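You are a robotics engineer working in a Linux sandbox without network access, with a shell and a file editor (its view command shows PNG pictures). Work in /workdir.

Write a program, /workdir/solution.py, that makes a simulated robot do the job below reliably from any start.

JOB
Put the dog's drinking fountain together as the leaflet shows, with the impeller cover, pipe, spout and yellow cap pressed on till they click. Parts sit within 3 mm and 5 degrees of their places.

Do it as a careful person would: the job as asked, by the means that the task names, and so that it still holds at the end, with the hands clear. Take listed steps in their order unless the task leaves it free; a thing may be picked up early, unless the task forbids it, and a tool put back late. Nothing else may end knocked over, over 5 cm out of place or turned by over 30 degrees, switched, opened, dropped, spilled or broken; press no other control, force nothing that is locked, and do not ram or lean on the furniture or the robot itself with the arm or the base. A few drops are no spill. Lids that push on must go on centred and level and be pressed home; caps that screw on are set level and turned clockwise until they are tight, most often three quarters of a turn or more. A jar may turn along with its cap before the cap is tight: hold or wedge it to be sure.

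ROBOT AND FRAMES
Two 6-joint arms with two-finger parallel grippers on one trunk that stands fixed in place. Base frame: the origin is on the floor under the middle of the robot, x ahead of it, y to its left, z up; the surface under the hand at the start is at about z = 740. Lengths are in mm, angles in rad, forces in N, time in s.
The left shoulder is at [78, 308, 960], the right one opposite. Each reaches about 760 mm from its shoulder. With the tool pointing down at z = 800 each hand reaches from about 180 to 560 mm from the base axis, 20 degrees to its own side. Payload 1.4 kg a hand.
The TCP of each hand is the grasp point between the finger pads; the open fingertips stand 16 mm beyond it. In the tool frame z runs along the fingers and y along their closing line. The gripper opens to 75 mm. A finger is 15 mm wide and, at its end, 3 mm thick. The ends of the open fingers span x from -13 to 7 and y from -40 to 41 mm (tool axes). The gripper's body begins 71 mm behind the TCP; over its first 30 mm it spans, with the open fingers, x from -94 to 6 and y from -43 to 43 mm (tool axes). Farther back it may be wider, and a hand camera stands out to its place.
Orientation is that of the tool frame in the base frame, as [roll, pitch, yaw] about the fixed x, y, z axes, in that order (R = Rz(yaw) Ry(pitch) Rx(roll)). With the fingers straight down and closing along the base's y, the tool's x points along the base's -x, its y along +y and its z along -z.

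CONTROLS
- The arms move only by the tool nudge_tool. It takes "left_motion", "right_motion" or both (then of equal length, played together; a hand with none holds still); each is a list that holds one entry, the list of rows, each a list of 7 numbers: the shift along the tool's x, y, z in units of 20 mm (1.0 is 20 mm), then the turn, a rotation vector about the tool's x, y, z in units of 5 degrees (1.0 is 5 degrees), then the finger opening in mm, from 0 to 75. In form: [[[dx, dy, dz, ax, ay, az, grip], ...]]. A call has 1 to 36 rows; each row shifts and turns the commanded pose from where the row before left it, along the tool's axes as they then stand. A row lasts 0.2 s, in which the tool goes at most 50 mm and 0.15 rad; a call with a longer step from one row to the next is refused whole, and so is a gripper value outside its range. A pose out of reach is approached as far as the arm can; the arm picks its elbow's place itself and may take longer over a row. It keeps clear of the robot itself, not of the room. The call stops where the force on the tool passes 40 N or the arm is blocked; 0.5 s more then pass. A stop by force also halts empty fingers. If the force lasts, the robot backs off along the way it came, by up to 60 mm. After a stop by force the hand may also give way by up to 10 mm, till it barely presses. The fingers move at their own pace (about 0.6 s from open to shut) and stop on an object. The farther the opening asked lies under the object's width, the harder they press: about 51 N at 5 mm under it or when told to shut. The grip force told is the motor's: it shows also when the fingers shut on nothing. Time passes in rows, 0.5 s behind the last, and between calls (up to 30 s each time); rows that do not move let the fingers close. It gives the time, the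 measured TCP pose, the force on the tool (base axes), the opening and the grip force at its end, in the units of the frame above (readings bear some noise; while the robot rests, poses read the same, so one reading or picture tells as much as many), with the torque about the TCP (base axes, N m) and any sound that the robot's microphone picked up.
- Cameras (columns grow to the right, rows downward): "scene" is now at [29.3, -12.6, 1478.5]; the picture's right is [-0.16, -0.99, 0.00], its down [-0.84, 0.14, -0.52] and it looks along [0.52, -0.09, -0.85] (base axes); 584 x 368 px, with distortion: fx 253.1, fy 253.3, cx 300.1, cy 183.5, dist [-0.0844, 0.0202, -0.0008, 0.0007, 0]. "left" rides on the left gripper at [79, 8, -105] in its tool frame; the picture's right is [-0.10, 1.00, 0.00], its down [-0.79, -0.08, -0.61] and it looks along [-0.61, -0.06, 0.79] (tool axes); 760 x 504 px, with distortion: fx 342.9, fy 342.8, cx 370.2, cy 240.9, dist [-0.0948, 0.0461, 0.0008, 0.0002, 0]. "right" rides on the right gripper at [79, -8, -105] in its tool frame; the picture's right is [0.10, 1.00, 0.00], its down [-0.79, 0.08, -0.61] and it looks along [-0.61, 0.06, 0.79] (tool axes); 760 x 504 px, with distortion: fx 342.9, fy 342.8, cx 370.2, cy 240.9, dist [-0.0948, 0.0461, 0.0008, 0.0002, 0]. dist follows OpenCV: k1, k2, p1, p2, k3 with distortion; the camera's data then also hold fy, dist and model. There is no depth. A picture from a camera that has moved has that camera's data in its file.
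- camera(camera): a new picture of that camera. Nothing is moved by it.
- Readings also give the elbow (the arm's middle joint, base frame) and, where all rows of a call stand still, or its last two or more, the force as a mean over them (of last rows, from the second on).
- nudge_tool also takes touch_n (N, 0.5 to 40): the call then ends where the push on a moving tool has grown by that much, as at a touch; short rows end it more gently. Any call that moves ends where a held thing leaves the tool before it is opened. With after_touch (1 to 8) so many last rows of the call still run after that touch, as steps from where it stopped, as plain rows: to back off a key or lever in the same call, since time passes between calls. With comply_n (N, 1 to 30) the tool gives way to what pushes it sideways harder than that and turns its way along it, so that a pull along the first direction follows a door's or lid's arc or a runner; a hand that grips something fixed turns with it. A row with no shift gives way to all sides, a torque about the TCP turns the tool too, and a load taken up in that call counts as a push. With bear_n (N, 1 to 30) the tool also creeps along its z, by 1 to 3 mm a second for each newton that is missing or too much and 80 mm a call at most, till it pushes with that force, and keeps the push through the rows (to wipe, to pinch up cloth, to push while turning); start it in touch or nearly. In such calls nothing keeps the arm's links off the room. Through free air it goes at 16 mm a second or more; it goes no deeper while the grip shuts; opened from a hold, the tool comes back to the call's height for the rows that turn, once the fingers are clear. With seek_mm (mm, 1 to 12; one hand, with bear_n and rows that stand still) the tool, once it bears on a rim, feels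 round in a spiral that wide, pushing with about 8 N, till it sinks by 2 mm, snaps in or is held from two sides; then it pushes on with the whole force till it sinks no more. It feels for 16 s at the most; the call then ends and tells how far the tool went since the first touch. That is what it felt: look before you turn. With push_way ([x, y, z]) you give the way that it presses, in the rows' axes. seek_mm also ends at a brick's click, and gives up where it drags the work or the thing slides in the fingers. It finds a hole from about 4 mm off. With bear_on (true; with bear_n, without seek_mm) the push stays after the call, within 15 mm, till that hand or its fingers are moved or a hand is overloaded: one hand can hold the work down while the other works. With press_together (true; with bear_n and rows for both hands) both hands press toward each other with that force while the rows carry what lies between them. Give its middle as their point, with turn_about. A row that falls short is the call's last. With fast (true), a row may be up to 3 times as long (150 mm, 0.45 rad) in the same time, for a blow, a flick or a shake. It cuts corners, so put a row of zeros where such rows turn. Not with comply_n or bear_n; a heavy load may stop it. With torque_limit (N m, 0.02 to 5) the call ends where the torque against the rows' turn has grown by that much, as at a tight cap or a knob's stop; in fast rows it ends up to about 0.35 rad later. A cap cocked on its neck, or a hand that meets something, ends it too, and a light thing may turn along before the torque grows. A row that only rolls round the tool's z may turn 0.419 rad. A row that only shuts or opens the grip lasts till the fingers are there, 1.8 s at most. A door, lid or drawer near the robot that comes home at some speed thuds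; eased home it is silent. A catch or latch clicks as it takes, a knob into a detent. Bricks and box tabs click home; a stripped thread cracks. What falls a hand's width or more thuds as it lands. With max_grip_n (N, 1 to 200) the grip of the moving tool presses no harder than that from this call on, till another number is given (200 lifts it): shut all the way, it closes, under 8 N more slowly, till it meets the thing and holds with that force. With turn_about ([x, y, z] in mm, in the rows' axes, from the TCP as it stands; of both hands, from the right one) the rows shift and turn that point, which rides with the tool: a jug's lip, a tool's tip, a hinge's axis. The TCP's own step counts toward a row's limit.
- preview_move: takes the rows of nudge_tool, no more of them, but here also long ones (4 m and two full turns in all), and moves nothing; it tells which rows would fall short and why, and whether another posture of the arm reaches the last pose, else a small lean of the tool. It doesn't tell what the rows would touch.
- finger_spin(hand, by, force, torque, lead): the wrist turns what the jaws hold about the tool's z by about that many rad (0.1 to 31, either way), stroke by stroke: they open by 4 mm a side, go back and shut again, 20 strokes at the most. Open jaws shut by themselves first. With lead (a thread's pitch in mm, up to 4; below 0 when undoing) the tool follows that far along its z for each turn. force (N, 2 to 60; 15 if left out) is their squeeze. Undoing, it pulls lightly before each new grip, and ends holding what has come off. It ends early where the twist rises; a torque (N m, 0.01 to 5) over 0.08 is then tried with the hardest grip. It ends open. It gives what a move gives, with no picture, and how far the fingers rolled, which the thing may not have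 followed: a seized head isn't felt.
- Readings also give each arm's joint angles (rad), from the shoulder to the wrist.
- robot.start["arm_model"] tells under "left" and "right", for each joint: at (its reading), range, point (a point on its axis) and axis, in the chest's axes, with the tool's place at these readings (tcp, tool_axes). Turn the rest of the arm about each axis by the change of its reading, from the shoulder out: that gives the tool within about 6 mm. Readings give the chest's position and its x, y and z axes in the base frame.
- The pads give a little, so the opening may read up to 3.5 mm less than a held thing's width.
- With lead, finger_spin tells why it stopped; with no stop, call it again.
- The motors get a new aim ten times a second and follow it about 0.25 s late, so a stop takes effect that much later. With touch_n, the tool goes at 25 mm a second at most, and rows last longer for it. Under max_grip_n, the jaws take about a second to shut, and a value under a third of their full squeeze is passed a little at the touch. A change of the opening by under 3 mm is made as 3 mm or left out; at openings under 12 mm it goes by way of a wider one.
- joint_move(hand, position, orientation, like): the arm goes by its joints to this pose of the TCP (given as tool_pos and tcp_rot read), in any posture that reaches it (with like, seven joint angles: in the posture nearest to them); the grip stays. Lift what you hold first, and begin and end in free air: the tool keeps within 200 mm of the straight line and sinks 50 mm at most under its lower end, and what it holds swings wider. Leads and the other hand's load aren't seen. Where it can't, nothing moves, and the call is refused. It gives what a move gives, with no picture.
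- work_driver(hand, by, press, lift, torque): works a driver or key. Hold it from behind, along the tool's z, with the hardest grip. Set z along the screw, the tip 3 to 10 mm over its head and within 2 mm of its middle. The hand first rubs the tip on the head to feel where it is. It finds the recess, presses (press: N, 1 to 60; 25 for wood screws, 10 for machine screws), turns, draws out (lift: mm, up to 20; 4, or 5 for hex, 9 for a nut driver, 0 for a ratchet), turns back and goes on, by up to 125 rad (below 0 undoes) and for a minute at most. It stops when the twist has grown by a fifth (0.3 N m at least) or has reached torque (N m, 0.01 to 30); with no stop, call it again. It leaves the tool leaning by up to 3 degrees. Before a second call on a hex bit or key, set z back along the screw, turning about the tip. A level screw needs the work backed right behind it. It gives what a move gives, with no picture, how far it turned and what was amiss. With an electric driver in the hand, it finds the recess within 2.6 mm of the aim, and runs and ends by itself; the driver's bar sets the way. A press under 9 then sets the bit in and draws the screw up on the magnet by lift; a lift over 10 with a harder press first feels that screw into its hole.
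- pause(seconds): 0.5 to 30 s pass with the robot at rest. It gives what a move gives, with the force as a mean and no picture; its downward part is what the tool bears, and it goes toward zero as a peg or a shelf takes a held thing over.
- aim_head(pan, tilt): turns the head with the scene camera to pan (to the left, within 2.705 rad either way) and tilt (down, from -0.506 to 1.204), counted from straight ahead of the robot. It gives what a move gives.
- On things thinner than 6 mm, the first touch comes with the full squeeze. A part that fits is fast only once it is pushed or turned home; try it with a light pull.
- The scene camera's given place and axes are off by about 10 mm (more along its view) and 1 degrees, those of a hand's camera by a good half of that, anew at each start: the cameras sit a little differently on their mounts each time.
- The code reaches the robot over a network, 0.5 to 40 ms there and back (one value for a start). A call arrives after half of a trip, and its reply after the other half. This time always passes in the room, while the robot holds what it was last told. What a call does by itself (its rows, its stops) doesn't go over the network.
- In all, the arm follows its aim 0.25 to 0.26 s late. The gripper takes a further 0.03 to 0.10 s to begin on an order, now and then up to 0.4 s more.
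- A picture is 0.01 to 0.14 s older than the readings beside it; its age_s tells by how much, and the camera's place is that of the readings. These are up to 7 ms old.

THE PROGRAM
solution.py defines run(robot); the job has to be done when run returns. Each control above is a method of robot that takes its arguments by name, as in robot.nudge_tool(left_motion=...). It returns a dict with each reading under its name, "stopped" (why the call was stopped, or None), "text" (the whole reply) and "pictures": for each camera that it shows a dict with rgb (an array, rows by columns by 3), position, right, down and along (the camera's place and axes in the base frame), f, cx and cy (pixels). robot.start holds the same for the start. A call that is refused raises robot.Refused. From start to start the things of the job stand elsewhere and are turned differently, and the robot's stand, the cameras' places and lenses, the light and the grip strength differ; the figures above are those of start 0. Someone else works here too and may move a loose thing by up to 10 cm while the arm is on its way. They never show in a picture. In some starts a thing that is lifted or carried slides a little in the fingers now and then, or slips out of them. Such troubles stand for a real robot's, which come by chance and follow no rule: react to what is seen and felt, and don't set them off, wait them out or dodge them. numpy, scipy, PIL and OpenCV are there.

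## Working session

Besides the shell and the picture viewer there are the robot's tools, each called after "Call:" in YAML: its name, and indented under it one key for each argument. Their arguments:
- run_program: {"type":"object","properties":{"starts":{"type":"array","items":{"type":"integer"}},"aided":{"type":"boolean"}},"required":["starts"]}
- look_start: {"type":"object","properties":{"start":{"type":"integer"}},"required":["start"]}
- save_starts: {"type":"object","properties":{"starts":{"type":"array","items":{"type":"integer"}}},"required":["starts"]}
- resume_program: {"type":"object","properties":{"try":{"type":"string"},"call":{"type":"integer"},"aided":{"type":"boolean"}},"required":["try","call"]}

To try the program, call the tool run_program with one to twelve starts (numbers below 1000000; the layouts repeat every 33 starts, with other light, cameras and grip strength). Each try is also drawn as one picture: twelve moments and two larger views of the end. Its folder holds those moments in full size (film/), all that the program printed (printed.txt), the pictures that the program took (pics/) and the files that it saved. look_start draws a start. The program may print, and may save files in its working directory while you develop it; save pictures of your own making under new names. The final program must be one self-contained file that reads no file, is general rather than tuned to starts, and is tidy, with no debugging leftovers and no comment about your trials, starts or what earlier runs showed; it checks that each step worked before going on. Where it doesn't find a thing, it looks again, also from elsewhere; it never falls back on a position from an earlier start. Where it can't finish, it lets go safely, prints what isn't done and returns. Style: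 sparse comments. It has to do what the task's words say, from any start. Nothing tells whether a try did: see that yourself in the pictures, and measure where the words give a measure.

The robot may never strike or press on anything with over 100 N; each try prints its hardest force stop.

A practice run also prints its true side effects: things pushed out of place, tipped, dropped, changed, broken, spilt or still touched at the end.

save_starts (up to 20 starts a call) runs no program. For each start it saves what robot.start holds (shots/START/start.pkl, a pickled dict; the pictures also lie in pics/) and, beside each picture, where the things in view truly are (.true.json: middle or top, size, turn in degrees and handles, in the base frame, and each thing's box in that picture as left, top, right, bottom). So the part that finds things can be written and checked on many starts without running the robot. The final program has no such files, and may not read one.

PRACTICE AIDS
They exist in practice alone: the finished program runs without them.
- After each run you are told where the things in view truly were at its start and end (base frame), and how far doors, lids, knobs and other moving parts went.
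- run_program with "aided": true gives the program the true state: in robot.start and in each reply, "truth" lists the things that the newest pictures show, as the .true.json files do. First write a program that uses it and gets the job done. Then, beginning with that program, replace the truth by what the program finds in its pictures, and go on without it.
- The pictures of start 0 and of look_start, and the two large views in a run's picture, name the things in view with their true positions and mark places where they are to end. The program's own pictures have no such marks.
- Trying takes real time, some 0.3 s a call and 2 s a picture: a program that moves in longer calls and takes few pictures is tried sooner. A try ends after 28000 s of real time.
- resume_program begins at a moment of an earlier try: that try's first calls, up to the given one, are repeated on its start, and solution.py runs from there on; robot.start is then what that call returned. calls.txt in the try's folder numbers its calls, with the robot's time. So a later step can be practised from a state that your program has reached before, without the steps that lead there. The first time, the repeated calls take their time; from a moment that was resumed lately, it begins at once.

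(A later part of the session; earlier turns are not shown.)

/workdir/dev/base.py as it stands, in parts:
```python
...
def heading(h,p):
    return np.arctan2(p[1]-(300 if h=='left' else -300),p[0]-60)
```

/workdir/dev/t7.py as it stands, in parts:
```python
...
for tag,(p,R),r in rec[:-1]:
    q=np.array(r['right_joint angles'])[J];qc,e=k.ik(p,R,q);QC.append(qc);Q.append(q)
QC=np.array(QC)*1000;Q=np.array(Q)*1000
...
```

```bash
mkdir -p /workdir/src; cd /workdir; cat > src/a_geo.py <<'E'
"""Puts the dog's drinking fountain together."""
import cv2
import numpy as np
from scipy import ndimage
from scipy.spatial.transform import Rotation

HANDS = ('left', 'right')
DEG = np.pi / 180
UP = np.array([0., 0., 1.])
DOWN = np.diag([-1., 1., -1.])


# ---------------------------------------------------------------- frames

def rod(v):
    return cv2.Rodrigues(np.asarray(v, float))[0]


def rotvec(R):
    return Rotation.from_matrix(R).as_rotvec()


def norm(v):
    return np.linalg.norm(v, axis=-1)


def unit(v):
    return v / (norm(v)[..., None] + 1e-12)


def skew(v):
    return np.cross(np.eye(3), v)


def frame(R=np.eye(3), p=(0, 0, 0)):
    T = np.eye(4)
    T[:3, :3], T[:3, 3] = R, p
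    return T


def shift(*p):
    return frame(p=p)


def turn(axis, angle):
    return frame(rod(np.eye(3)[axis] * angle))


def inv(T):
    return frame(T[:3, :3].T, -T[:3, :3].T @ T[:3, 3])


def app(T, X):
    return X @ T[:3, :3].T + T[:3, 3]


def nudged(T, x):
    """T shifted by x[:3] and turned about its own origin by x[3:], in the outer axes."""
    return frame(rod(x[3:]) @ T[:3, :3], T[:3, 3] + x[:3])


def between(A, B):
    return np.r_[B[:3, 3] - A[:3, 3], rotvec(B[:3, :3] @ A[:3, :3].T)]


def lever(d):
    """Carries a small motion over to a point that lies d away."""
    A = np.eye(6)
    A[:3, 3:] = -skew(d)
    return A


def tilt(T):
    return np.arccos(np.clip(T[2, 2], -1, 1))


def aligned(T, axis=UP):
    """T turned the shortest way till its z lies along axis."""
    c = np.cross(T[:3, 2], axis)
    if norm(c) < 1e-9:
        c = T[:3, 0] * 1e-9
    return frame(rod(c / norm(c) * np.arctan2(norm(c), T[:3, 2] @ axis)) @ T[:3, :3], T[:3, 3])


def pointing(p, heading, lean):
    """Tool pose with the fingers down, leaning forward along the heading."""
    return shift(*p) @ turn(2, heading) @ turn(1, -lean) @ frame(DOWN)


class Chain:
    """Kinematics of one arm: a yaw joint, three pitch joints and a two-joint wrist."""
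    JOINTS = [0, 1, 3, 4, 5, 6]

    def __init__(self, start, hand):
        m = start['arm_model'][hand]
        self.limits = np.array(m['range'])[self.JOINTS]
        self.axes = np.array(m['axis'])[self.JOINTS]
        self.points = np.array(m['point'])[self.JOINTS] + start['chest position']
        self.home = frame(Rotation.from_matrix(np.array(m['tool_axes']).T).as_matrix(),
                          np.add(m['tcp'], start['chest position']))
        self.home, self.axes, self.points = self.links(-np.array(m['at'])[self.JOINTS])
        self.axes, self.home[:3, :3] = np.rint(self.axes), np.rint(self.home[:3, :3])
        self.points[1:, 1] = self.points[0, 1]
        self.points[4] = self.points[5] = self.points[5, 0], self.points[0, 1], self.points[5, 2]
        self.base = self.points[0, :2]

    def links(self, q):
        T, axes, points = np.eye(4), [], []
        for a, p, angle in zip(self.axes, self.points, q):
            axes.append(T[:3, :3] @ a)
            points.append(app(T, p))
            R = rod(unit(a) * angle)
            T = T @ frame(R, p - R @ p)
        return T @ self.home, np.array(axes), np.array(points)

    def fk(self, q):
        return self.links(q)[0]

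    def jacobian(self, q):
        T, axes, points = self.links(q)
        return np.vstack([np.cross(axes, T[:3, 3] - points).T, axes.T])

    def ik(self, T):
        """Joint angles for one pose or a stack of them, and the room (rad) to the nearest limit."""
        P, side = self.points, self.axes[0, 2]
        R = T[..., :3, :3]
        w = T[..., :3, 3] + R @ app(inv(self.home), P[5]) - [*self.base, P[1, 2]]
        yaw = np.arctan2(w[..., 1], w[..., 0])
        ahead = np.cos(yaw)[..., None] * R[..., 0, :] + np.sin(yaw)[..., None] * R[..., 1, :]
        across = np.cos(yaw) * R[..., 1, 2] - np.sin(yaw) * R[..., 0, 2]
        pitch = np.arctan2(ahead[..., 2], R[..., 2, 2]) % (2 * np.pi)
        pin = np.cos(pitch)[..., None] * ahead - np.sin(pitch)[..., None] * R[..., 2, :]
        upper, fore, palm = (complex(*(P[j] - P[i])[[2, 0]]) for i, j in ((1, 2), (2, 3), (3, 5)))
        goal = w[..., 2] + 1j * (np.hypot(w[..., 0], w[..., 1]) - P[1, 0] + P[0, 0]) - palm * np.exp(1j * pitch)
        c = (abs(goal) ** 2 - abs(upper) ** 2 - abs(fore) ** 2) / (2 * abs(upper * fore))
        bend = np.arccos(np.clip(c, -1, 1))
        elbow = bend - np.angle(fore / upper)
        shoulder = np.angle(goal / (upper + fore * np.exp(1j * elbow)))
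        q = np.stack([side * yaw, shoulder, elbow, pitch - shoulder - elbow, np.arccos(np.clip(side * across, -1, 1)),
                      np.arctan2(-side * pin[..., 1], pin[..., 0])], -1)
        room = np.minimum(q - self.limits[:, 0], self.limits[:, 1] - q).min(-1)
        return q, np.minimum(room, np.where(c < 1, bend / 2, 1 - c) - 0.15)
E
cat > dev/t9.py <<'E'
import sys,pickle;sys.path.insert(0,'src')
from a_geo import *
np.set_printoptions(suppress=True,precision=1,linewidth=200)
st,rec=pickle.load(open('runs/009_start17/rec.pkl','rb'))
def tool(r,h): return frame(Rotation.from_euler('xyz',r[h+'_tcp_rot']).as_matrix(),r[h+'_tool_pos'])
for h in HANDS:
    k=Chain(st,h);T=tool(st,h);q,room=k.ik(T);print(h,(q-np.array(st[h+'_joint angles'])[k.JOINTS])*1e3,room,between(k.fk(q),T)*1e3)
qp=None
for tag,(p,R),r in rec:
    qc=k.ik(frame(R,p))[0];q=k.ik(tool(r,'right'))[0]
    if qp is not None:print(tag,'mv',(q-qp)*1e3,'lag',(qc-q)*1e3,r['right_ft_force'],r['time_s'])
    qp=q
E
python dev/t9.py
```

```text
left [-0.6 -0.   0.2  0.1  1.1 -1.2] 0.16582309642748694 [-0.  0. -0.  0.  0.  0.]
right [-1.2  1.6 -1.2  0.6  0.5  1.2] 0.03926491079984351 [-0. -0. -0. -0.  0. -0.]
r mv [  7.3  36.3 -66.9  42.5   1.  -21.3] lag [ 3.8  3.6 -1.4  5.  -0.8 -7. ] [-3.0, 0.0, -0.6] 2.9
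r mv [ -11.9 -119.7  238.6 -180.3   28.4    8.2] lag [-2.1 -6.3  3.  -4.8  6.   5. ] [3.8, 3.1, 0.6] 4.0
r mv [  -3.3   75.4 -153.3  127.6  -38.1    5.4] lag [ -3.2  13.2 -19.8  15.2  -5.4   1.1] [-3.0, -1.7, -0.3] 5.1
r mv [  2.   10.  -25.5   8.5   1.9   0. ] lag [ 0.5  7.4 -8.1  7.6  5.1  4.3] [-1.4, -1.1, 1.2] 5.8
r mv [-0.9  0.3 -1.   0.6  3.  -0.9] lag [-1.9  9.4 -8.4  8.6  0.   0.1] [-0.4, -0.2, 1.1] 6.9
r mv [ 0.8 -0.7  5.5 -2.8  0.2  0.7] lag [-0.3  1.  -2.9  2.2 -1.6 -1.9] [0.4, 0.4, -0.2] 7.7
r mv [ -6.6  25.6 -42.7  24.7 -21.8 -18.3] lag [ -5.6   9.4  -8.2   7.6 -10.8  -7.1] [-2.4, -1.6, 0.4] 8.8
r mv [  3.9 -12.5  35.5 -20.6  20.6  12.7] lag [-0.1 -9.1  2.6 -1.9  1.9  4.1] [-1.5, -2.3, -1.9] 9.9
r mv [-10.9 -13.9  44.6 -47.5  16.4 -62.4] lag [-5.1 -9.2  8.6 -9.3  0.4 -5.1] [1.7, 0.6, 0.2] 10.6
r mv [  2.8   2.  -63.6  70.3 -22.2  83.9] lag [-0.4  3.7 -5.3  3.1 -6.1  5.1] [-3.0, -2.9, -0.3] 11.7
r mv [  6.8   3.5  16.2 -28.7   1.1  -4.1] lag [ 3.9  2.7  4.9 -7.3  2.9 -4.5] [0.1, -0.4, 1.5] 12.8
r mv [ 6.6  0.3 -0.6  7.4  8.5 -2.4] lag [-0.6  7.4 -8.2  6.9  0.  -3.5] [0.9, 1.6, 0.5] 13.6
r mv [ -2.5  34.  -79.9  68.9  -4.5  -3.5] lag [-0.6  4.7 -0.9  1.1 -0.3  0.2] [-2.1, -1.4, -0.1] 14.7
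r mv [  2.6 -19.7  72.4 -54.8   2.1   0.6] lag [ -3.9 -11.8   7.  -10.9  -0.8  -4.1] [-1.8, -1.5, -1.1] 15.8
r mv [  0.6 -10.8  11.1  -9.3   0.5  -3.3] lag [ 0.  -5.5 -0.1 -2.8  2.5 -0.4] [0.9, 0.4, 0.5] 16.5
r mv [-1.2 -0.4  6.2 -6.9 -0.2 -1.2] lag [-1.3  1.1 -8.   0.9  0.6  1.1] [-0.3, -1.5, 0.7] 17.6
r mv [ -3.    3.9 -14.4   8.6  -1.    1. ] lag [ 0.3 -0.9  0.3 -2.7 -1.3 -1.9] [-4.3, -3.7, 0.0] 18.8
r mv [ 2.7 -1.4 -3.7  1.   2.1  0.6] lag [-0.   6.  -7.1  4.1  3.9  2.1] [-0.9, -1.2, -1.3] 19.6
r mv [-0.1  0.3 -0.6  0.2 -0.  -0.1] lag [-0.9 -0.8  5.6 -4.3  1.6 -1.1] [-0.9, -0.8, 0.4] 20.3
r mv [ -7.6   1.2  -6.3   3.2 -12.3   3.3] lag [ -2.1   6.5 -11.6   9.    2.3   3.8] [0.5, -0.1, 0.8] 21.0
r mv [ 3.2  1.   5.1 -2.1  8.3  1.2] lag [ 2.4 -2.2  3.7 -2.4  2.8 -5.3] [3.3, 2.2, 0.7] 22.1
r mv [ -8.2 -28.3  13.6  17.6  10.   -1.1] lag [ -1.6   2.1 -13.5  14.3   1.8   7.2] [-3.2, -2.2, -1.5] 23.3
r mv [  1.9   0.1  23.  -33.1   4.1   5.8] lag [  0.4  -0.8   7.1 -11.3   2.2   7.8] [1.9, 0.9, -0.3] 24.4
r mv [  4.4   4.3   0.3  -8.5 -15.  -13.3] lag [ -0.4  10.2 -11.6   5.1  -5.5  -0.5] [-0.8, -1.9, -0.4] 25.7
r mv [ -1.9  47.5 -97.1  62.6  -2.6  -3.9] lag [  2.5  11.6 -14.9   9.1  -1.1  -0. ] [-4.5, -4.2, -1.1] 26.4
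r mv [  3.6 -26.   63.1 -27.3  12.7   1.6] lag [ 1.5 -5.   1.7 -4.3  4.5  3.2] [3.1, 0.8, 0.6] 27.5
r mv [  1.3   0.9  11.  -16.9  -0.8   1.3] lag [ 0.7 -1.9 -6.8 -0.3 -5.7  1.2] [-2.4, -1.9, -1.1] 28.6
r mv [-10.8 -20.9  55.9 -38.7 -14.   -3.7] lag [-4.5 -8.1  2.2 -5.8 -4.  -3.2] [1.2, 1.2, -0.1] 29.7
r mv [ 9.9 -4.6 -2.3  3.7  8.7 13.6] lag [ 3.6 -8.2 -1.5 -1.9  0.7  2.8] [-3.0, -3.7, -1.3] 30.9
r mv [ 12.7  32.3 -57.5  -9.7  17.4  14.3] lag [ 2.   4.1 -4.4 -0.5  5.9  1.8] [-1.5, -1.1, 0.3] 32.0
r mv [ -5.6  -1.1  -1.5  39.5 -16.  -18.2] lag [-1.1 -2.6 -7.3  5.5 -1.8  0. ] [-3.1, -2.4, -1.4] 32.7
r mv [  0.6 -11.2   3.7  -0.6   4.8  -0.4] lag [-5.  -7.6  0.2  7.6 -2.  -0.2] [1.6, 1.4, -1.1] 33.4
r mv [ 2.3  3.2 -4.1  4.9  1.1  5.2] lag [-4.1  0.2 -5.5  5.5 -4.5 -0.7] [-2.8, -1.5, -1.9] 34.5
r mv [-1.8 -1.2 -0.   1.2 -2.4 -1.8] lag [-2.9 -0.6 -1.5  2.7 -1.  -0.2] [4.7, 2.9, -0.5] 35.6
r mv [-1.1 -1.1 10.6 -3.5  0.2  0.8] lag [-4.  -3.1 -5.5  5.  -4.8 -4.5] [1.9, 0.7, -0.1] 36.8
r mv [ -2.8  -0.8 -18.7  13.5  -0.6  -2.7] lag [-1.6 -5.7  1.   0.7  1.1 -5.3] [3.5, 2.8, -1.1] 37.9
r mv [ 4.   2.3  1.  -4.4  2.4  1.9] lag [-7.6  0.1  5.4 -5.  -7.5 -7. ] [1.3, 0.5, 1.1] 39.0
r mv [-15.9  24.1 -25.3   4.2   0.3 -13.6] lag [ -1.9   8.8 -14.6   8.5   3.5  -5.7] [-1.6, -0.3, 0.0] 39.7
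r mv [ 8.2 -3.  28.2  0.9 -8.1  3. ] lag [ 0.8 -5.9 -9.5  4.9 -5.1 -0.8] [-1.3, -0.9, -0.6] 40.8
r mv [  1.6 -24.5  23.6 -22.2   3.1   6.6] lag [  0.3   0.2 -14.    8.8  -0.9   0.7] [4.9, 3.2, -0.3] 41.7
r mv [ 2.8 -0.6 -8.5 -0.9  4.1  0.8] lag [-1.4 -0.4 -2.4  2.5  0.3 -2.4] [4.2, 2.9, 0.2] 42.9
r mv [ 20.  -66.5  88.1 -27.3  41.7  -5.8] lag [ -0.4   1.5 -15.5   9.8   5.1  -4.2] [3.4, 2.1, 0.2] 43.6
r mv [-14.   60.1 -83.7  28.2 -38.7   5.9] lag [-5.8  6.1 -6.9  4.2 -7.5 -1.9] [-3.9, -2.9, -0.9] 44.7
r mv [-3.9  5.4 -8.1  2.6 -0.2 -0.9] lag [-4.7  9.1 -6.3  4.1 -9.  -0.8] [-1.2, -0.2, 0.1] 45.8
r mv [ -3.4  24.3 -38.4  31.2  -8.   10.3] lag [-0.2  3.1 -1.7  3.9 -1.5  3.3] [-4.5, -2.8, -1.8] 46.9
r mv [  0.1  -8.8  23.1 -14.3   0.8 -12.7] lag [-2.6 -7.   3.6 -3.3 -0.8 -1.3] [3.8, 2.4, 0.6] 47.8
r mv [ 2.1 -0.2  1.6 -1.4  0.4  2. ] lag [ -1.7 -11.7   5.   -2.1  -1.7   2.1] [-2.1, -1.1, -1.0] 48.5
r mv [ -0.6  -3.9  25.5 -28.6  -0.2  -0.6] lag [ -1.   -8.2   8.6 -10.   -7.   -1.7] [0.8, 1.8, 0.0] 49.7
r mv [ -0.   -4.1 -19.1  24.1  10.8  -1. ] lag [-3.  -5.2 -4.6  6.4 -1.1 -3.2] [-0.7, -1.2, -1.1] 50.8
r mv [ -3.2   0.6  12.8 -19.4  -7.9 -18.8] lag [-1.6  5.5 -3.5  1.3 -7.  -2.7] [0.8, 2.1, -0.3] 51.9
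r mv [  8.6   5.2 -29.6  30.6   0.2  25.1] lag [ 2.9  3.1  1.7  1.6 -3.1  5.8] [-1.4, -2.1, 0.2] 53.0
r mv [-4.   1.5 -6.1  5.6 -0.4 -1.9] lag [-2.9  1.   1.5 -0.2 -4.6 -5. ] [-2.6, -2.2, -0.2] 53.7
r mv [ -3.   -4.2  30.7 -16.5   1.6  -7.9] lag [ -0.6 -16.2   9.2  -9.6  -1.1  -0.9] [3.1, 1.3, -0.3] 54.5
r mv [  9.4  -2.2 -31.7  21.9   4.3   2.4] lag [ 2.8 -3.2  2.2 -0.5  4.8  1.1] [0.1, -0.4, -0.4] 55.6
r mv [ -4.5  -1.9  23.2 -23.3  -1.5   2.4] lag [-4.2  2.2 -2.7 -0.3 -5.9  0.6] [0.2, 0.4, -0.1] 56.7
r mv [ -5.5  -2.8  32.5  -2.1   3.  -25.2] lag [-4.9 -5.3  4.8 -2.2  1.8 -6.5] [2.8, 1.9, 0.7] 57.8
r mv [-17.8  12.  -70.9  62.2 -31.   41.6] lag [-3.2  5.7 -8.4  9.2 -6.3  0.5] [-4.0, -3.0, -0.2] 58.5
r mv [   5.4   75.5 -125.    93.7   22.8    8.4] lag [-1.4  2.1 -5.3  4.   2.   1.2] [-5.2, -3.1, -0.6] 59.4
r mv [  18.5  -78.   167.2 -155.2   -2.1  -22.2] lag [ 0.1 -8.8  1.7 -3.1 -2.2 -2.6] [1.5, 0.9, 0.2] 60.6
r mv [-4.1  0.2 -1.5  1.3 -0.1 -6. ] lag [ -1.6 -11.7   4.1  -1.   -1.3   2.5] [1.4, 1.0, 0.3] 61.7
r mv [  3.2  -1.5 -13.3  12.8   1.3   7.1] lag [-2.6 -2.4  0.4 -0.3 -4.4  0.6] [-1.5, -1.1, -1.4] 62.8
r mv [ -1.3  -1.3  20.1 -27.7  -6.3  -5.1] lag [-2.7 -9.8  7.1 -7.2 -3.6 -1.4] [1.7, 0.4, -0.3] 63.5
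r mv [-1.   1.5 -4.3  8.7  2.3  1. ] lag [-3.2 -5.4 -3.4  2.5  0.2  1.5] [0.4, -0.1, 0.0] 64.6
r mv [ -3.5   0.4 -31.2  22.8  -3.8   1.5] lag [-3.7  4.9 -9.   9.9 -4.2  0.1] [-0.6, -0.8, -0.9] 65.7
r mv [-12.6  26.2 -47.2  36.3 -14.3  -7.5] lag [-4.3 -0.   6.9 -4.9 -7.2 -2.8] [-4.5, -2.6, -0.5] 66.5
r mv [ 10.2 -18.3  58.9 -39.9  17.6   3.1] lag [  1.7 -15.8  14.3 -10.4   1.7   4.3] [4.4, 2.8, 0.0] 67.6
r mv [ 4.7 -9.1 11.8 -8.7 -1.6  2.7] lag [ 1.2 -9.3  4.8 -5.   4.9  4. ] [2.7, 2.0, -0.3] 68.3
r mv [-7.5 -7.4 20.6 -9.2 -1.2 -6.4] lag [-5.1 -1.8 -5.1  4.1 -1.4 -3.6] [1.2, 1.4, -0.9] 69.0
r mv [   1.4   27.    90.  -122.   -17.8  -38.9] lag [-2.9  3.4  4.2 -6.7 -9.4 -8.9] [1.3, 0.5, 0.0] 70.1
r mv [  2.1 -17.6 -82.8 100.1  26.   24.6] lag [-0.2 -7.2 -6.7  9.3  2.1  1.3] [0.0, -0.1, -0.9] 71.2
up mv [   2.5  -16.7 -109.4  128.3   -1.7   11.3] lag [-1.  -6.9 -9.4  8.3 -1.8  9.5] [-1.4, -2.1, -1.7] 72.4
dn mv [-1.  -0.7  2.3 -3.6 -0.  -0. ] lag [ 0.1 -4.8  1.9 -3.1 -1.8  9.5] [0.8, 0.3, -0.5] 73.3
dn mv [  0.1   1.2  13.2 -15.4  -0.    0.1] lag [ 0.  -4.3  1.9 -2.5 -1.8  9.4] [0.8, 0.4, -0.3] 74.2
dn mv [ -0.1   1.5  12.6 -11.2   3.2   5.8] lag [ 0.1 -3.9  2.1 -6.1 -5.   3.6] [-2.2, -1.8, -1.2] 75.1
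dn mv [  1.5  -2.2   9.2 -14.   -1.8   1.5] lag [-1.4  0.4  5.3 -6.7 -3.2  2.2] [0.5, -0.7, 1.0] 76.0
dn mv [ -0.2   3.4   5.3 -11.7   0.1   0.8] lag [-1.2 -0.6 12.1 -9.5 -3.3  1.4] [3.9, 2.5, 1.4] 77.0
dn mv [  1.2   1.8  15.7 -12.6   0.1   0.2] lag [ -2.4   0.2   8.1 -11.3  -3.4   1.2] [0.0, -0.3, 0.1] 77.9
dn mv [  1.9   0.6  12.8 -17.4   0.3   1.8] lag [-4.2  2.5  6.7 -8.2 -3.7 -0.6] [2.0, 1.3, 0.3] 78.8
dn mv [ -0.1   5.7   9.  -10.8  -0.2  -1.1] lag [ -4.1  -0.1   8.7 -11.5  -3.5   0.5] [-3.4, -2.9, 0.1] 79.7
up mv [ -1.7  -2.4 -91.5 103.8   0.2   0.3] lag [ -2.4 -15.9   1.8   1.1  -3.7   0.2] [-0.8, 0.2, -0.9] 80.8
dn mv [-1.3 -0.5  2.8 -5.3 -1.1 -0.3] lag [ -1.1 -14.   12.7  -8.6  -2.6   0.5] [1.1, 0.7, 1.2] 81.7
dn mv [  0.9   1.6  15.3 -12.9   1.   -0.1] lag [ -2.  -13.9  10.6 -10.6  -3.6   0.6] [2.1, 1.3, 0.5] 82.7
dn mv [ -0.   -1.4  13.  -15.7  -0.1  -0. ] lag [ -2.  -10.6  10.4  -9.7  -3.6   0.6] [0.7, 0.1, 0.4] 83.6
dn mv [ -0.6  -0.6  13.4 -12.8  -0.1  -0.5] lag [ -1.5  -7.9   9.4 -11.5  -3.5   1.1] [2.9, 2.4, 1.1] 84.5
dn mv [  0.7   0.3  19.5 -19.8   0.1   0.7] lag [-2.1 -5.8  2.  -6.2 -3.6  0.5] [2.1, 1.0, -0.1] 85.4
dn mv [ 2.2  0.9  5.7 -9.7  0.4  2.2] lag [ -4.4  -4.1   8.  -10.9  -4.   -1.7] [-0.1, 0.5, 0.5] 86.3
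dn mv [  0.2  -1.4  16.4 -21.   -0.2  -0.7] lag [-4.6  0.2  2.9 -4.1 -3.8 -1. ] [1.0, 0.1, 1.0] 87.2
dn mv [-1.1  3.   7.8 -8.9 -0.  -0.1] lag [-3.5  0.2  6.2 -9.3 -3.8 -0.9] [-1.2, -0.4, 0.0] 88.2
up mv [ -2.2  -3.1 -94.3 107.4   0.1  -0.2] lag [ -1.3 -14.9   2.1  -0.2  -3.9  -0.7] [-1.7, 0.0, -1.4] 89.3
dn mv [  1.8  -1.7  10.8 -11.1   0.1   0.8] lag [ -3.1 -11.7   4.9  -4.1  -4.   -1.4] [-1.8, -1.1, 0.3] 90.2
dn mv [  0.2  -0.5   8.8 -13.3  -0.    0.2] lag [-3.3 -9.6  9.3 -5.7 -4.  -1.6] [0.7, -0.2, 0.4] 91.1
dn mv [  0.3   1.7  15.6 -13.2   0.1   0.3] lag [-3.6 -9.3  6.5 -7.2 -4.1 -2. ] [-1.8, -0.5, -0.7] 92.0
dn mv [ -0.5  -2.   16.4 -16.5  -0.1  -0.5] lag [-3.1 -5.2  2.6 -5.4 -4.  -1.5] [0.6, 0.7, -0.2] 92.9
dn mv [ -0.6   0.    8.8 -13.9  -0.2  -0.6] lag [-2.5 -2.8  5.8 -6.  -3.8 -0.9] [1.2, 0.4, 0.1] 93.8
dn mv [ -1.1   0.5  10.9 -13.3  -0.   -0.1] lag [-1.4 -0.6  6.7 -7.  -3.8 -0.8] [2.6, 1.3, 0.8] 94.8
dn mv [  1.5   2.5  11.6 -16.1   0.1   0.5] lag [-2.9 -0.3  6.5 -5.2 -3.9 -1.3] [-0.2, 0.1, 0.4] 95.7
dn mv [ -0.3   5.6   8.9 -14.5   0.1   0.7] lag [-2.7 -2.8  8.6 -4.8 -4.  -2. ] [-1.2, 0.4, 1.2] 96.6
pre mv [-591.4  -35.6  461.6 -330.    -1.    10.6] lag [ 0.9  2.9  4.7 -2.5 -0.7 -0.7] [-0.4, 0.2, 2.0] 99.6
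```

```bash
cd /workdir; cat > dev/t9.py <<'E'
import sys,pickle;sys.path.insert(0,'src')
from a_geo import *
from scipy.optimize import least_squares
np.set_printoptions(suppress=True,precision=2,linewidth=200)
st,rec=pickle.load(open('runs/009_start17/rec.pkl','rb'))
def tool(r,h): return frame(Rotation.from_euler('xyz',r[h+'_tcp_rot']).as_matrix(),r[h+'_tool_pos'])
k=Chain(st,'right');rec=rec[:-1]
C=np.array([k.ik(frame(R,p))[0] for _,(p,R),r in rec]);Q=np.array([k.ik(tool(r,'right'))[0] for _,_,r in rec])
Qj=np.array([np.array(r['right_joint angles'])[k.JOINTS] for _,_,r in rec])
print('ik-vs-joint',(Q-Qj).std(0)*1e3)
J=np.array([k.jacobian(q) for q in Q])[1:]
Rz=rod([0,0,-Q[0,0]])
def cart(e): 
    x=np.einsum('nij,nj->ni',J,e);return np.c_[x[:,:3]@Rz.T,x[:,3:]@Rz.T/DEG]
small=norm(cart(C[1:]-C[:-1])[:,:3])<5
def rep(n,P): e=cart(P-Q[1:]);print(n,e.std(0),e[small].std(0),e[71:].std(0))
rep('persist',Q[:-1]+C[1:]-C[:-1])
rep('reset',C[1:]-(C-Q).mean(0))
def play(x,Q=Q): c,f,a=x[:6]*1e-3,abs(x[6:12])*1e-3,x[12:];return np.clip(Q[:-1]+a*(C[1:]-c-Q[:-1]),C[1:]-c-f,C[1:]-c+f)
x=least_squares(lambda x:((play(x)-Q[1:])*1e3).ravel(),np.r_[np.zeros(6),np.ones(6)*4,np.ones(6)*.3]).x;print(x);rep('play',play(x));print(((play(x)-Q[1:])*1e3).std(0))
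E=cart(C[1:]-Q[1:])
for i in list(range(30,50))+list(range(70,97)):print(rec[i+1][0],cart(C[1:]-C[:-1])[i,:3],E[i],(C-Qj)[i+1]*1e3)
E
python dev/t9.py
```

```text
ik-vs-joint [0.65 0.98 1.38 1.3  0.97 0.78]
persist [0.92 1.25 2.53 0.28 0.4  0.27] [0.8  0.77 1.78 0.2  0.31 0.19] [0.7  0.51 2.61 0.04 0.25 0.08]
reset [0.74 0.89 2.12 0.19 0.35 0.2 ] [0.68 0.64 1.92 0.17 0.33 0.16] [0.59 0.62 2.36 0.02 0.27 0.12]
[-1.46 -1.26 -0.73 -0.08 -1.56 -0.03  2.94  7.7   5.29  6.35  4.07  4.27  0.63  0.28  0.71  0.73  0.25  0.5 ]
play [0.72 0.58 0.88 0.1  0.17 0.12] [0.55 0.54 0.82 0.1  0.15 0.1 ] [0.51 0.51 0.72 0.04 0.13 0.08]
[1.44 3.25 5.71 4.16 1.91 2.09]
r [-9.13 -0.68  4.16] [ 1.02 -0.18  2.91  0.1  -0.26 -0.04] [ 0.16 -2.74 -8.17  5.05  0.81 -0.13]
r [-2.35 -2.25  3.86] [-1.31 -1.85  3.07  0.11  0.01 -0.25] [-4.2  -7.97  1.05  4.62 -1.56  0.22]
r [ 1.28  1.82 -2.08] [ 0.25 -1.06  1.3   0.25  0.01 -0.14] [-3.04  1.01 -6.74  7.41 -3.05 -0.16]
r [-0.62 -0.5  -0.21] [-0.17 -1.09  0.6   0.06  0.03 -0.14] [-1.62  1.09 -4.75  3.84 -0.89  0.64]
r [-1.34 -0.52 -0.14] [ 0.64 -1.11  2.65  0.22 -0.21  0.08] [-3.85 -2.55 -6.22  4.72 -5.49 -4.86]
r [ 1.5  -1.25  4.46] [-0.04 -1.13  2.11 -0.13 -0.23  0.19] [-3.31 -4.99  0.62 -0.04  0.88 -6.41]
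r [ 0.27  0.18 -4.71] [-0.35 -2.37 -1.4   0.34  0.03  0.04] [-6.33  2.2   4.03 -5.16 -6.4  -6.2 ]
r [ 5.94 -6.94 -2.26] [ 1.39 -1.68 -0.01 -0.26  0.16  0.17] [ -1.45   8.93 -15.35   7.55   2.88  -6.47]
r [-7.56  7.87 -0.95] [ 2.12  1.16  4.75  0.28 -0.6   0.14] [  1.44  -3.76 -10.97   6.88  -4.83  -0.49]
r [ 0.36 -0.41  2.81] [ 1.94  0.28  3.38  0.06 -0.28 -0.01] [  0.5    1.88 -14.86   9.62  -1.54   0.5 ]
r [ 0.99 -0.53 -0.2 ] [ 0.14 -0.78  0.78 -0.05 -0.02  0.05] [-2.46  0.64 -4.84  3.36  0.74 -2.84]
r [-12.41   0.57   7.22] [ 2.1  -1.16  3.31 -0.33 -0.23  0.15] [ -0.39   3.11 -16.84   9.43   5.23  -3.42]
r [11.17  0.55 -7.8 ] [ 0.48 -1.33 -0.79  0.4   0.2  -0.13] [-5.76  7.8  -8.9   5.06 -6.11 -1.31]
r [ 0.91 -0.95 -1.59] [ 0.12 -0.58 -2.19  0.5   0.39 -0.12] [ -4.6   13.26 -10.46   7.55  -9.76  -1.09]
r [0.64 1.19 0.82] [-0.73  0.31 -0.86  0.12  0.31 -0.18] [-0.52  5.47 -4.13  6.59  0.73  3.4 ]
r [-1.43 -2.01  0.76] [ 0.34 -1.07  2.01  0.03 -0.39 -0.07] [-2.86 -5.47  1.24 -0.95 -1.81 -1.86]
r [-0.43  1.63  1.25] [ 0.01 -0.36  3.56  0.12 -0.5  -0.2 ] [ -1.84 -10.32   2.24  -1.08  -2.34   1.54]
r [ 0.34  0.76 -6.99] [ 0.61  0.65  1.25  0.37 -0.55  0.11] [-1.74 -6.69  7.28 -9.57 -5.79 -2.77]
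r [-0.42 -3.76  8.47] [ 0.18 -1.25  3.28  0.02 -0.19  0.02] [-1.77 -4.77 -4.04  4.89 -1.1  -3.3 ]
r [ 0.98  0.69 -8.07] [ 0.24  0.33 -1.4   0.36  0.19  0.14] [-1.6   6.52 -6.11  1.35 -6.92 -3.62]
up [-0.28  2.56 34.9 ] [ 0.84  0.3   5.19  0.2  -0.46 -0.57] [ -1.6   -6.33 -10.     8.94  -2.51   9.63]
dn [-0.04  0.   -4.  ] [ 0.51  0.75  1.5   0.2  -0.34 -0.51] [ 0.4  -4.9   3.59 -4.08 -2.51  9.63]
dn [-0.04  0.   -4.  ] [ 0.37  0.72  1.3   0.2  -0.28 -0.51] [ 0.4  -3.22  0.78 -1.96 -2.51  9.63]
dn [-0.04  0.   -4.  ] [ 1.17  1.02  1.09  0.32 -0.46 -0.14] [ 0.4  -1.29 -0.4  -4.7  -4.51  2.63]
dn [-0.01  0.   -4.  ] [ 0.14  0.03 -1.5   0.2  -0.06 -0.17] [-1.6   0.88  5.04 -8.32 -2.51  2.63]
dn [ 0.01 -0.   -4.  ] [-1.01  0.09 -2.8   0.2   0.12 -0.11] [ 0.4   1.28 10.13 -8.81 -2.51  2.63]
dn [ 0. -0. -4.] [ 0.45 -0.42 -2.1   0.2  -0.17 -0.17] [-1.6   1.92  4.87 -9.18 -4.51  0.63]
dn [ 0.01 -0.   -4.  ] [-0.11 -1.25 -2.7   0.2   0.06 -0.16] [-3.6   4.77  5.26 -7.43 -4.51 -1.37]
dn [ 0. -0. -4.] [ 0.31 -1.17 -2.1   0.2  -0.17 -0.22] [ -3.6    0.85   7.32 -11.56  -4.51  -1.37]
up [-1.27  0.   32.18] [ 0.13 -0.42  6.1   0.21 -0.74 -0.11] [ -1.6  -15.33   2.    -0.06  -2.51   0.63]
dn [-0.04  0.   -4.  ] [-0.48 -0.03  2.61  0.15 -0.57 -0.06] [ -1.6  -13.9   11.59  -9.08  -2.51   0.63]
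dn [-0.04  0.   -4.  ] [ 0.57 -0.25  3.1   0.21 -0.8  -0.11] [ -1.6  -10.22   5.78  -6.96  -2.51   0.63]
dn [-0.03  0.   -4.  ] [ 0.2  -0.25  1.8   0.21 -0.57 -0.11] [ -1.6  -10.29   9.6   -9.7   -2.51   0.63]
dn [-0.02  0.   -4.  ] [ 0.73 -0.    0.89  0.21 -0.57 -0.11] [ -1.6   -6.12   7.04 -10.32  -2.51   0.63]
dn [-0.04  0.   -4.  ] [ 1.36 -0.31  1.89  0.21 -0.57 -0.11] [-1.6  -3.72  0.13 -5.81 -2.51  0.63]
dn [-0.01  0.   -4.  ] [ 0.69 -1.31 -0.31  0.21 -0.4  -0.11] [-3.6  -1.08  4.87 -9.18 -4.51 -1.37]
dn [-0.01  0.   -4.  ] [ 0.13 -1.41 -0.8   0.2  -0.06 -0.17] [-4.6   1.77  2.26 -4.43 -4.51 -1.37]
dn [-0.  0. -4.] [ 0.47 -0.92 -1.6   0.2  -0.17 -0.11] [-3.6   2.85  4.32 -7.56 -4.51 -1.37]
up [-1.31  0.01 32.18] [ 0.32  0.05  5.6   0.21 -0.74  0.  ] [ -1.6  -15.33   2.    -1.06  -2.51  -1.37]
dn [-0.06  0.   -4.  ] [ 0.37 -0.72  3.6   0.21 -0.63 -0.05] [ -3.6  -10.9    4.59  -6.08  -2.51  -1.37]
dn [-0.03  0.   -4.  ] [-0.55 -0.83  1.6   0.2  -0.34 -0.05] [-3.6  -9.22  9.78 -6.96 -4.51 -1.37]
dn [-0.04  0.   -4.  ] [ 0.56 -0.97  2.2   0.21 -0.57 -0.05] [-3.6  -8.29  4.6  -5.7  -4.51 -1.37]
dn [-0.04  0.   -4.  ] [ 0.94 -0.75  1.49  0.21 -0.46 -0.05] [-3.6  -5.12  3.04 -6.32 -2.51 -1.37]
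dn [-0.02  0.   -4.  ] [ 0.03 -0.5  -0.3   0.2  -0.17 -0.05] [-1.6  -2.72  6.13 -6.81 -2.51 -1.37]
dn [-0.  0. -4.] [-0.13 -0.03 -1.4   0.2  -0.06  0.01] [-1.6  -0.08  5.87 -7.18 -2.51 -1.37]
dn [-0.  0. -4.] [-0.58 -0.69 -1.5   0.2   0.06 -0.05] [-3.6  -0.23  5.26 -4.43 -4.51 -1.37]
dn [-0.01  0.   -4.  ] [-1.11 -0.58 -1.    0.2   0.06  0.01] [-1.6  -2.15  7.32 -6.56 -4.51 -1.37]
```

```bash
cd /workdir; cat > src/d_arm.py <<'E'


# ---------------------------------------------------------------- arms

class Stopped(Exception):
    pass


class Arm:
    """Moves one arm through joint angles, leading each joint by the lag it has shown."""
    GIVE = np.array([1., 2., .6, .6, 2., 1.])

    def __init__(self, link, hand):
        self.link, self.hand = link, hand
        self.chain = Chain(link.robot.start, hand)
        self.aim = self.q
        self.grip = 75.
        self.sag = np.zeros(6)
        self.friction = np.array([.003, .007, .005, .006, .004, .004])

    def read(self, name):
        return np.array(self.link.reading[f'{self.hand}_{name}'], float)

    @property
    def pose(self):
        return frame(Rotation.from_euler('xyz', self.read('tcp_rot')).as_matrix(), self.read('tool_pos'))

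    @property
    def q(self):
        return self.chain.ik(self.pose)[0]

    @property
    def width(self):
        return float(self.read('width'))

    def send(self, aims, step, rest=0, **options):
        poses, last = [self.chain.fk(self.aim)], self.aim
        for aim in aims:
            d = between(poses[-1], self.chain.fk(aim))
            n = int(max(norm(d[:3]) / step, norm(d[3:]) * 330 / step, abs(aim - last).max() * 200 / step)) + 1
            poses += [self.chain.fk(q) for q in np.linspace(last, aim, n + 1)[1:]]
            last = aim
        steps = [inv(a) @ b for a, b in zip(poses, poses[1:])] + [np.eye(4)] * rest
        rows = [[*map(float, s[:3, 3] / 20), *map(float, rotvec(s[:3, :3]) / (5 * DEG)), self.grip] for s in steps]
        self.aim = last
        for i in range(0, len(rows), 36):
            reply = self.link.call('nudge_tool', **{self.hand + '_motion': [rows[i:i + 36]]}, **options)
            if reply['stopped']:
                self.aim = self.q + self.sag
                raise Stopped(reply['stopped'])

    def lag(self, travel):
        return self.sag + np.clip(self.GIVE * travel, -self.friction, self.friction)

    def move(self, path, step=36., free=True):
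        stops = [self.q, *path]
        self.send([b + self.lag(b - a) for a, b in zip(stops, stops[1:])], step)
        if free:
            q = self.q
            travel = q - stops[-2]
            miss = self.aim - q - self.lag(travel)
            sense = np.sign(travel) * (abs(self.GIVE * travel) > self.friction)
            self.friction = np.clip(self.friction + 0.08 * sense * np.clip(miss, -.01, .01), .001, .025)
            self.sag = self.sag + 0.45 * miss

    def fingers(self, width, force=None):
        self.grip = float(np.clip(width, 0, 75))
        self.send([], 1, rest=1, **({'max_grip_n': force} if force else {}))


class Link:
    """The robot and its latest readings."""

    def __init__(self, robot):
        self.robot, self.reading, self.sounds = robot, robot.start, []

    def call(self, control, **arguments):
        self.reading = getattr(self.robot, control)(**arguments)
        return self.reading

    def picture(self, hand):
        return self.robot.camera(camera=hand)['pictures'][hand]
E
cat > dev/e5.py <<'E'

import pickle,time
def run(robot):
    t0=time.time()
    link=Link(robot);arms={h:Arm(link,h) for h in HANDS};log=[]
    def shot(h):
        c=robot.camera(camera=h);log.append(dict(cam=h,pic=c['pictures'][h],r={k:v for k,v in link.reading.items() if k not in('pictures','truth')},truth=c.get('truth')))
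    for h,ts in (('right',[(330,-150),(450,-80),(530,-400),(400,-400)]),('left',[(330,100),(450,-40),(530,200),(400,250)])):
        a=arms[h];a.grip=0.
        for t in ts:
            d=np.array(t)-a.chain.base;hd=np.arctan2(d[1],d[0])
            q,room=a.chain.ik(pointing([*(t-110*unit(d)),980],hd,15*DEG));assert room>0,(t,q)
            a.move([q]);shot(h)
            print(h,t,between(a.chain.fk(q),a.pose).round(3),(a.sag*1e3).round(1),link.reading['time_s'])
    pickle.dump(dict(start=robot.start,log=log),open('log.pkl','wb'))
    print('wall',t0,time.time()-t0)
E
cat src/a_geo.py src/d_arm.py dev/e5.py > solution.py; python - <<'E'
import sys,pickle;sys.path.insert(0,'src')
from a_geo import *
st=pickle.load(open('shots/0/start.pkl','rb'))
for h,ts in (('right',[(330,-150),(450,-80),(530,-400),(400,-400)]),('left',[(330,100),(450,-40),(530,200),(400,250)])):
    k=Chain(st,h)
    for t in ts:
        d=np.array(t)-k.base;hd=np.arctan2(d[1],d[0]);print(k.ik(pointing([*(t-110*unit(d)),980],hd,15*DEG)))
E
```

```text
(array([ 5.07362927e-01, -3.58363405e-01,  2.10462819e+00,  1.13352848e+00,
        1.57082406e+00,  1.03494213e-04]), np.float64(0.40236152047683515))
(array([5.13778748e-01, 1.74318541e-01, 1.62255297e+00, 1.08292176e+00,
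       1.57081263e+00, 6.08497888e-05]), np.float64(0.45296824355919996))
(array([-2.09625743e-01,  3.02953197e-01,  1.46207160e+00,  1.11476847e+00,
        1.57081119e+00,  5.54635389e-05]), np.float64(0.4211215306507192))
(array([-2.86043949e-01, -1.81203484e-01,  1.97685515e+00,  1.08414160e+00,
        1.57081888e+00,  8.41634722e-05]), np.float64(0.45174840148751993))
(array([ 6.37477530e-01, -2.51961237e-01,  2.03130202e+00,  1.10045249e+00,
        1.57073202e+00, -2.39992636e-04]), np.float64(0.43543750523553215))
(array([ 7.17001185e-01,  4.58566427e-01,  1.24542956e+00,  1.17579728e+00,
        1.57076070e+00, -1.32970614e-04]), np.float64(0.35277140346580604))
(array([ 2.09531769e-01,  3.03117088e-01,  1.46151339e+00,  1.11516280e+00,
        1.57075714e+00, -1.46235941e-04]), np.float64(0.4207272049644928))
(array([ 1.45814287e-01, -2.22419584e-01,  2.00903016e+00,  1.09318270e+00,
        1.57073413e+00, -2.32131652e-04]), np.float64(0.44270730096616595))
```

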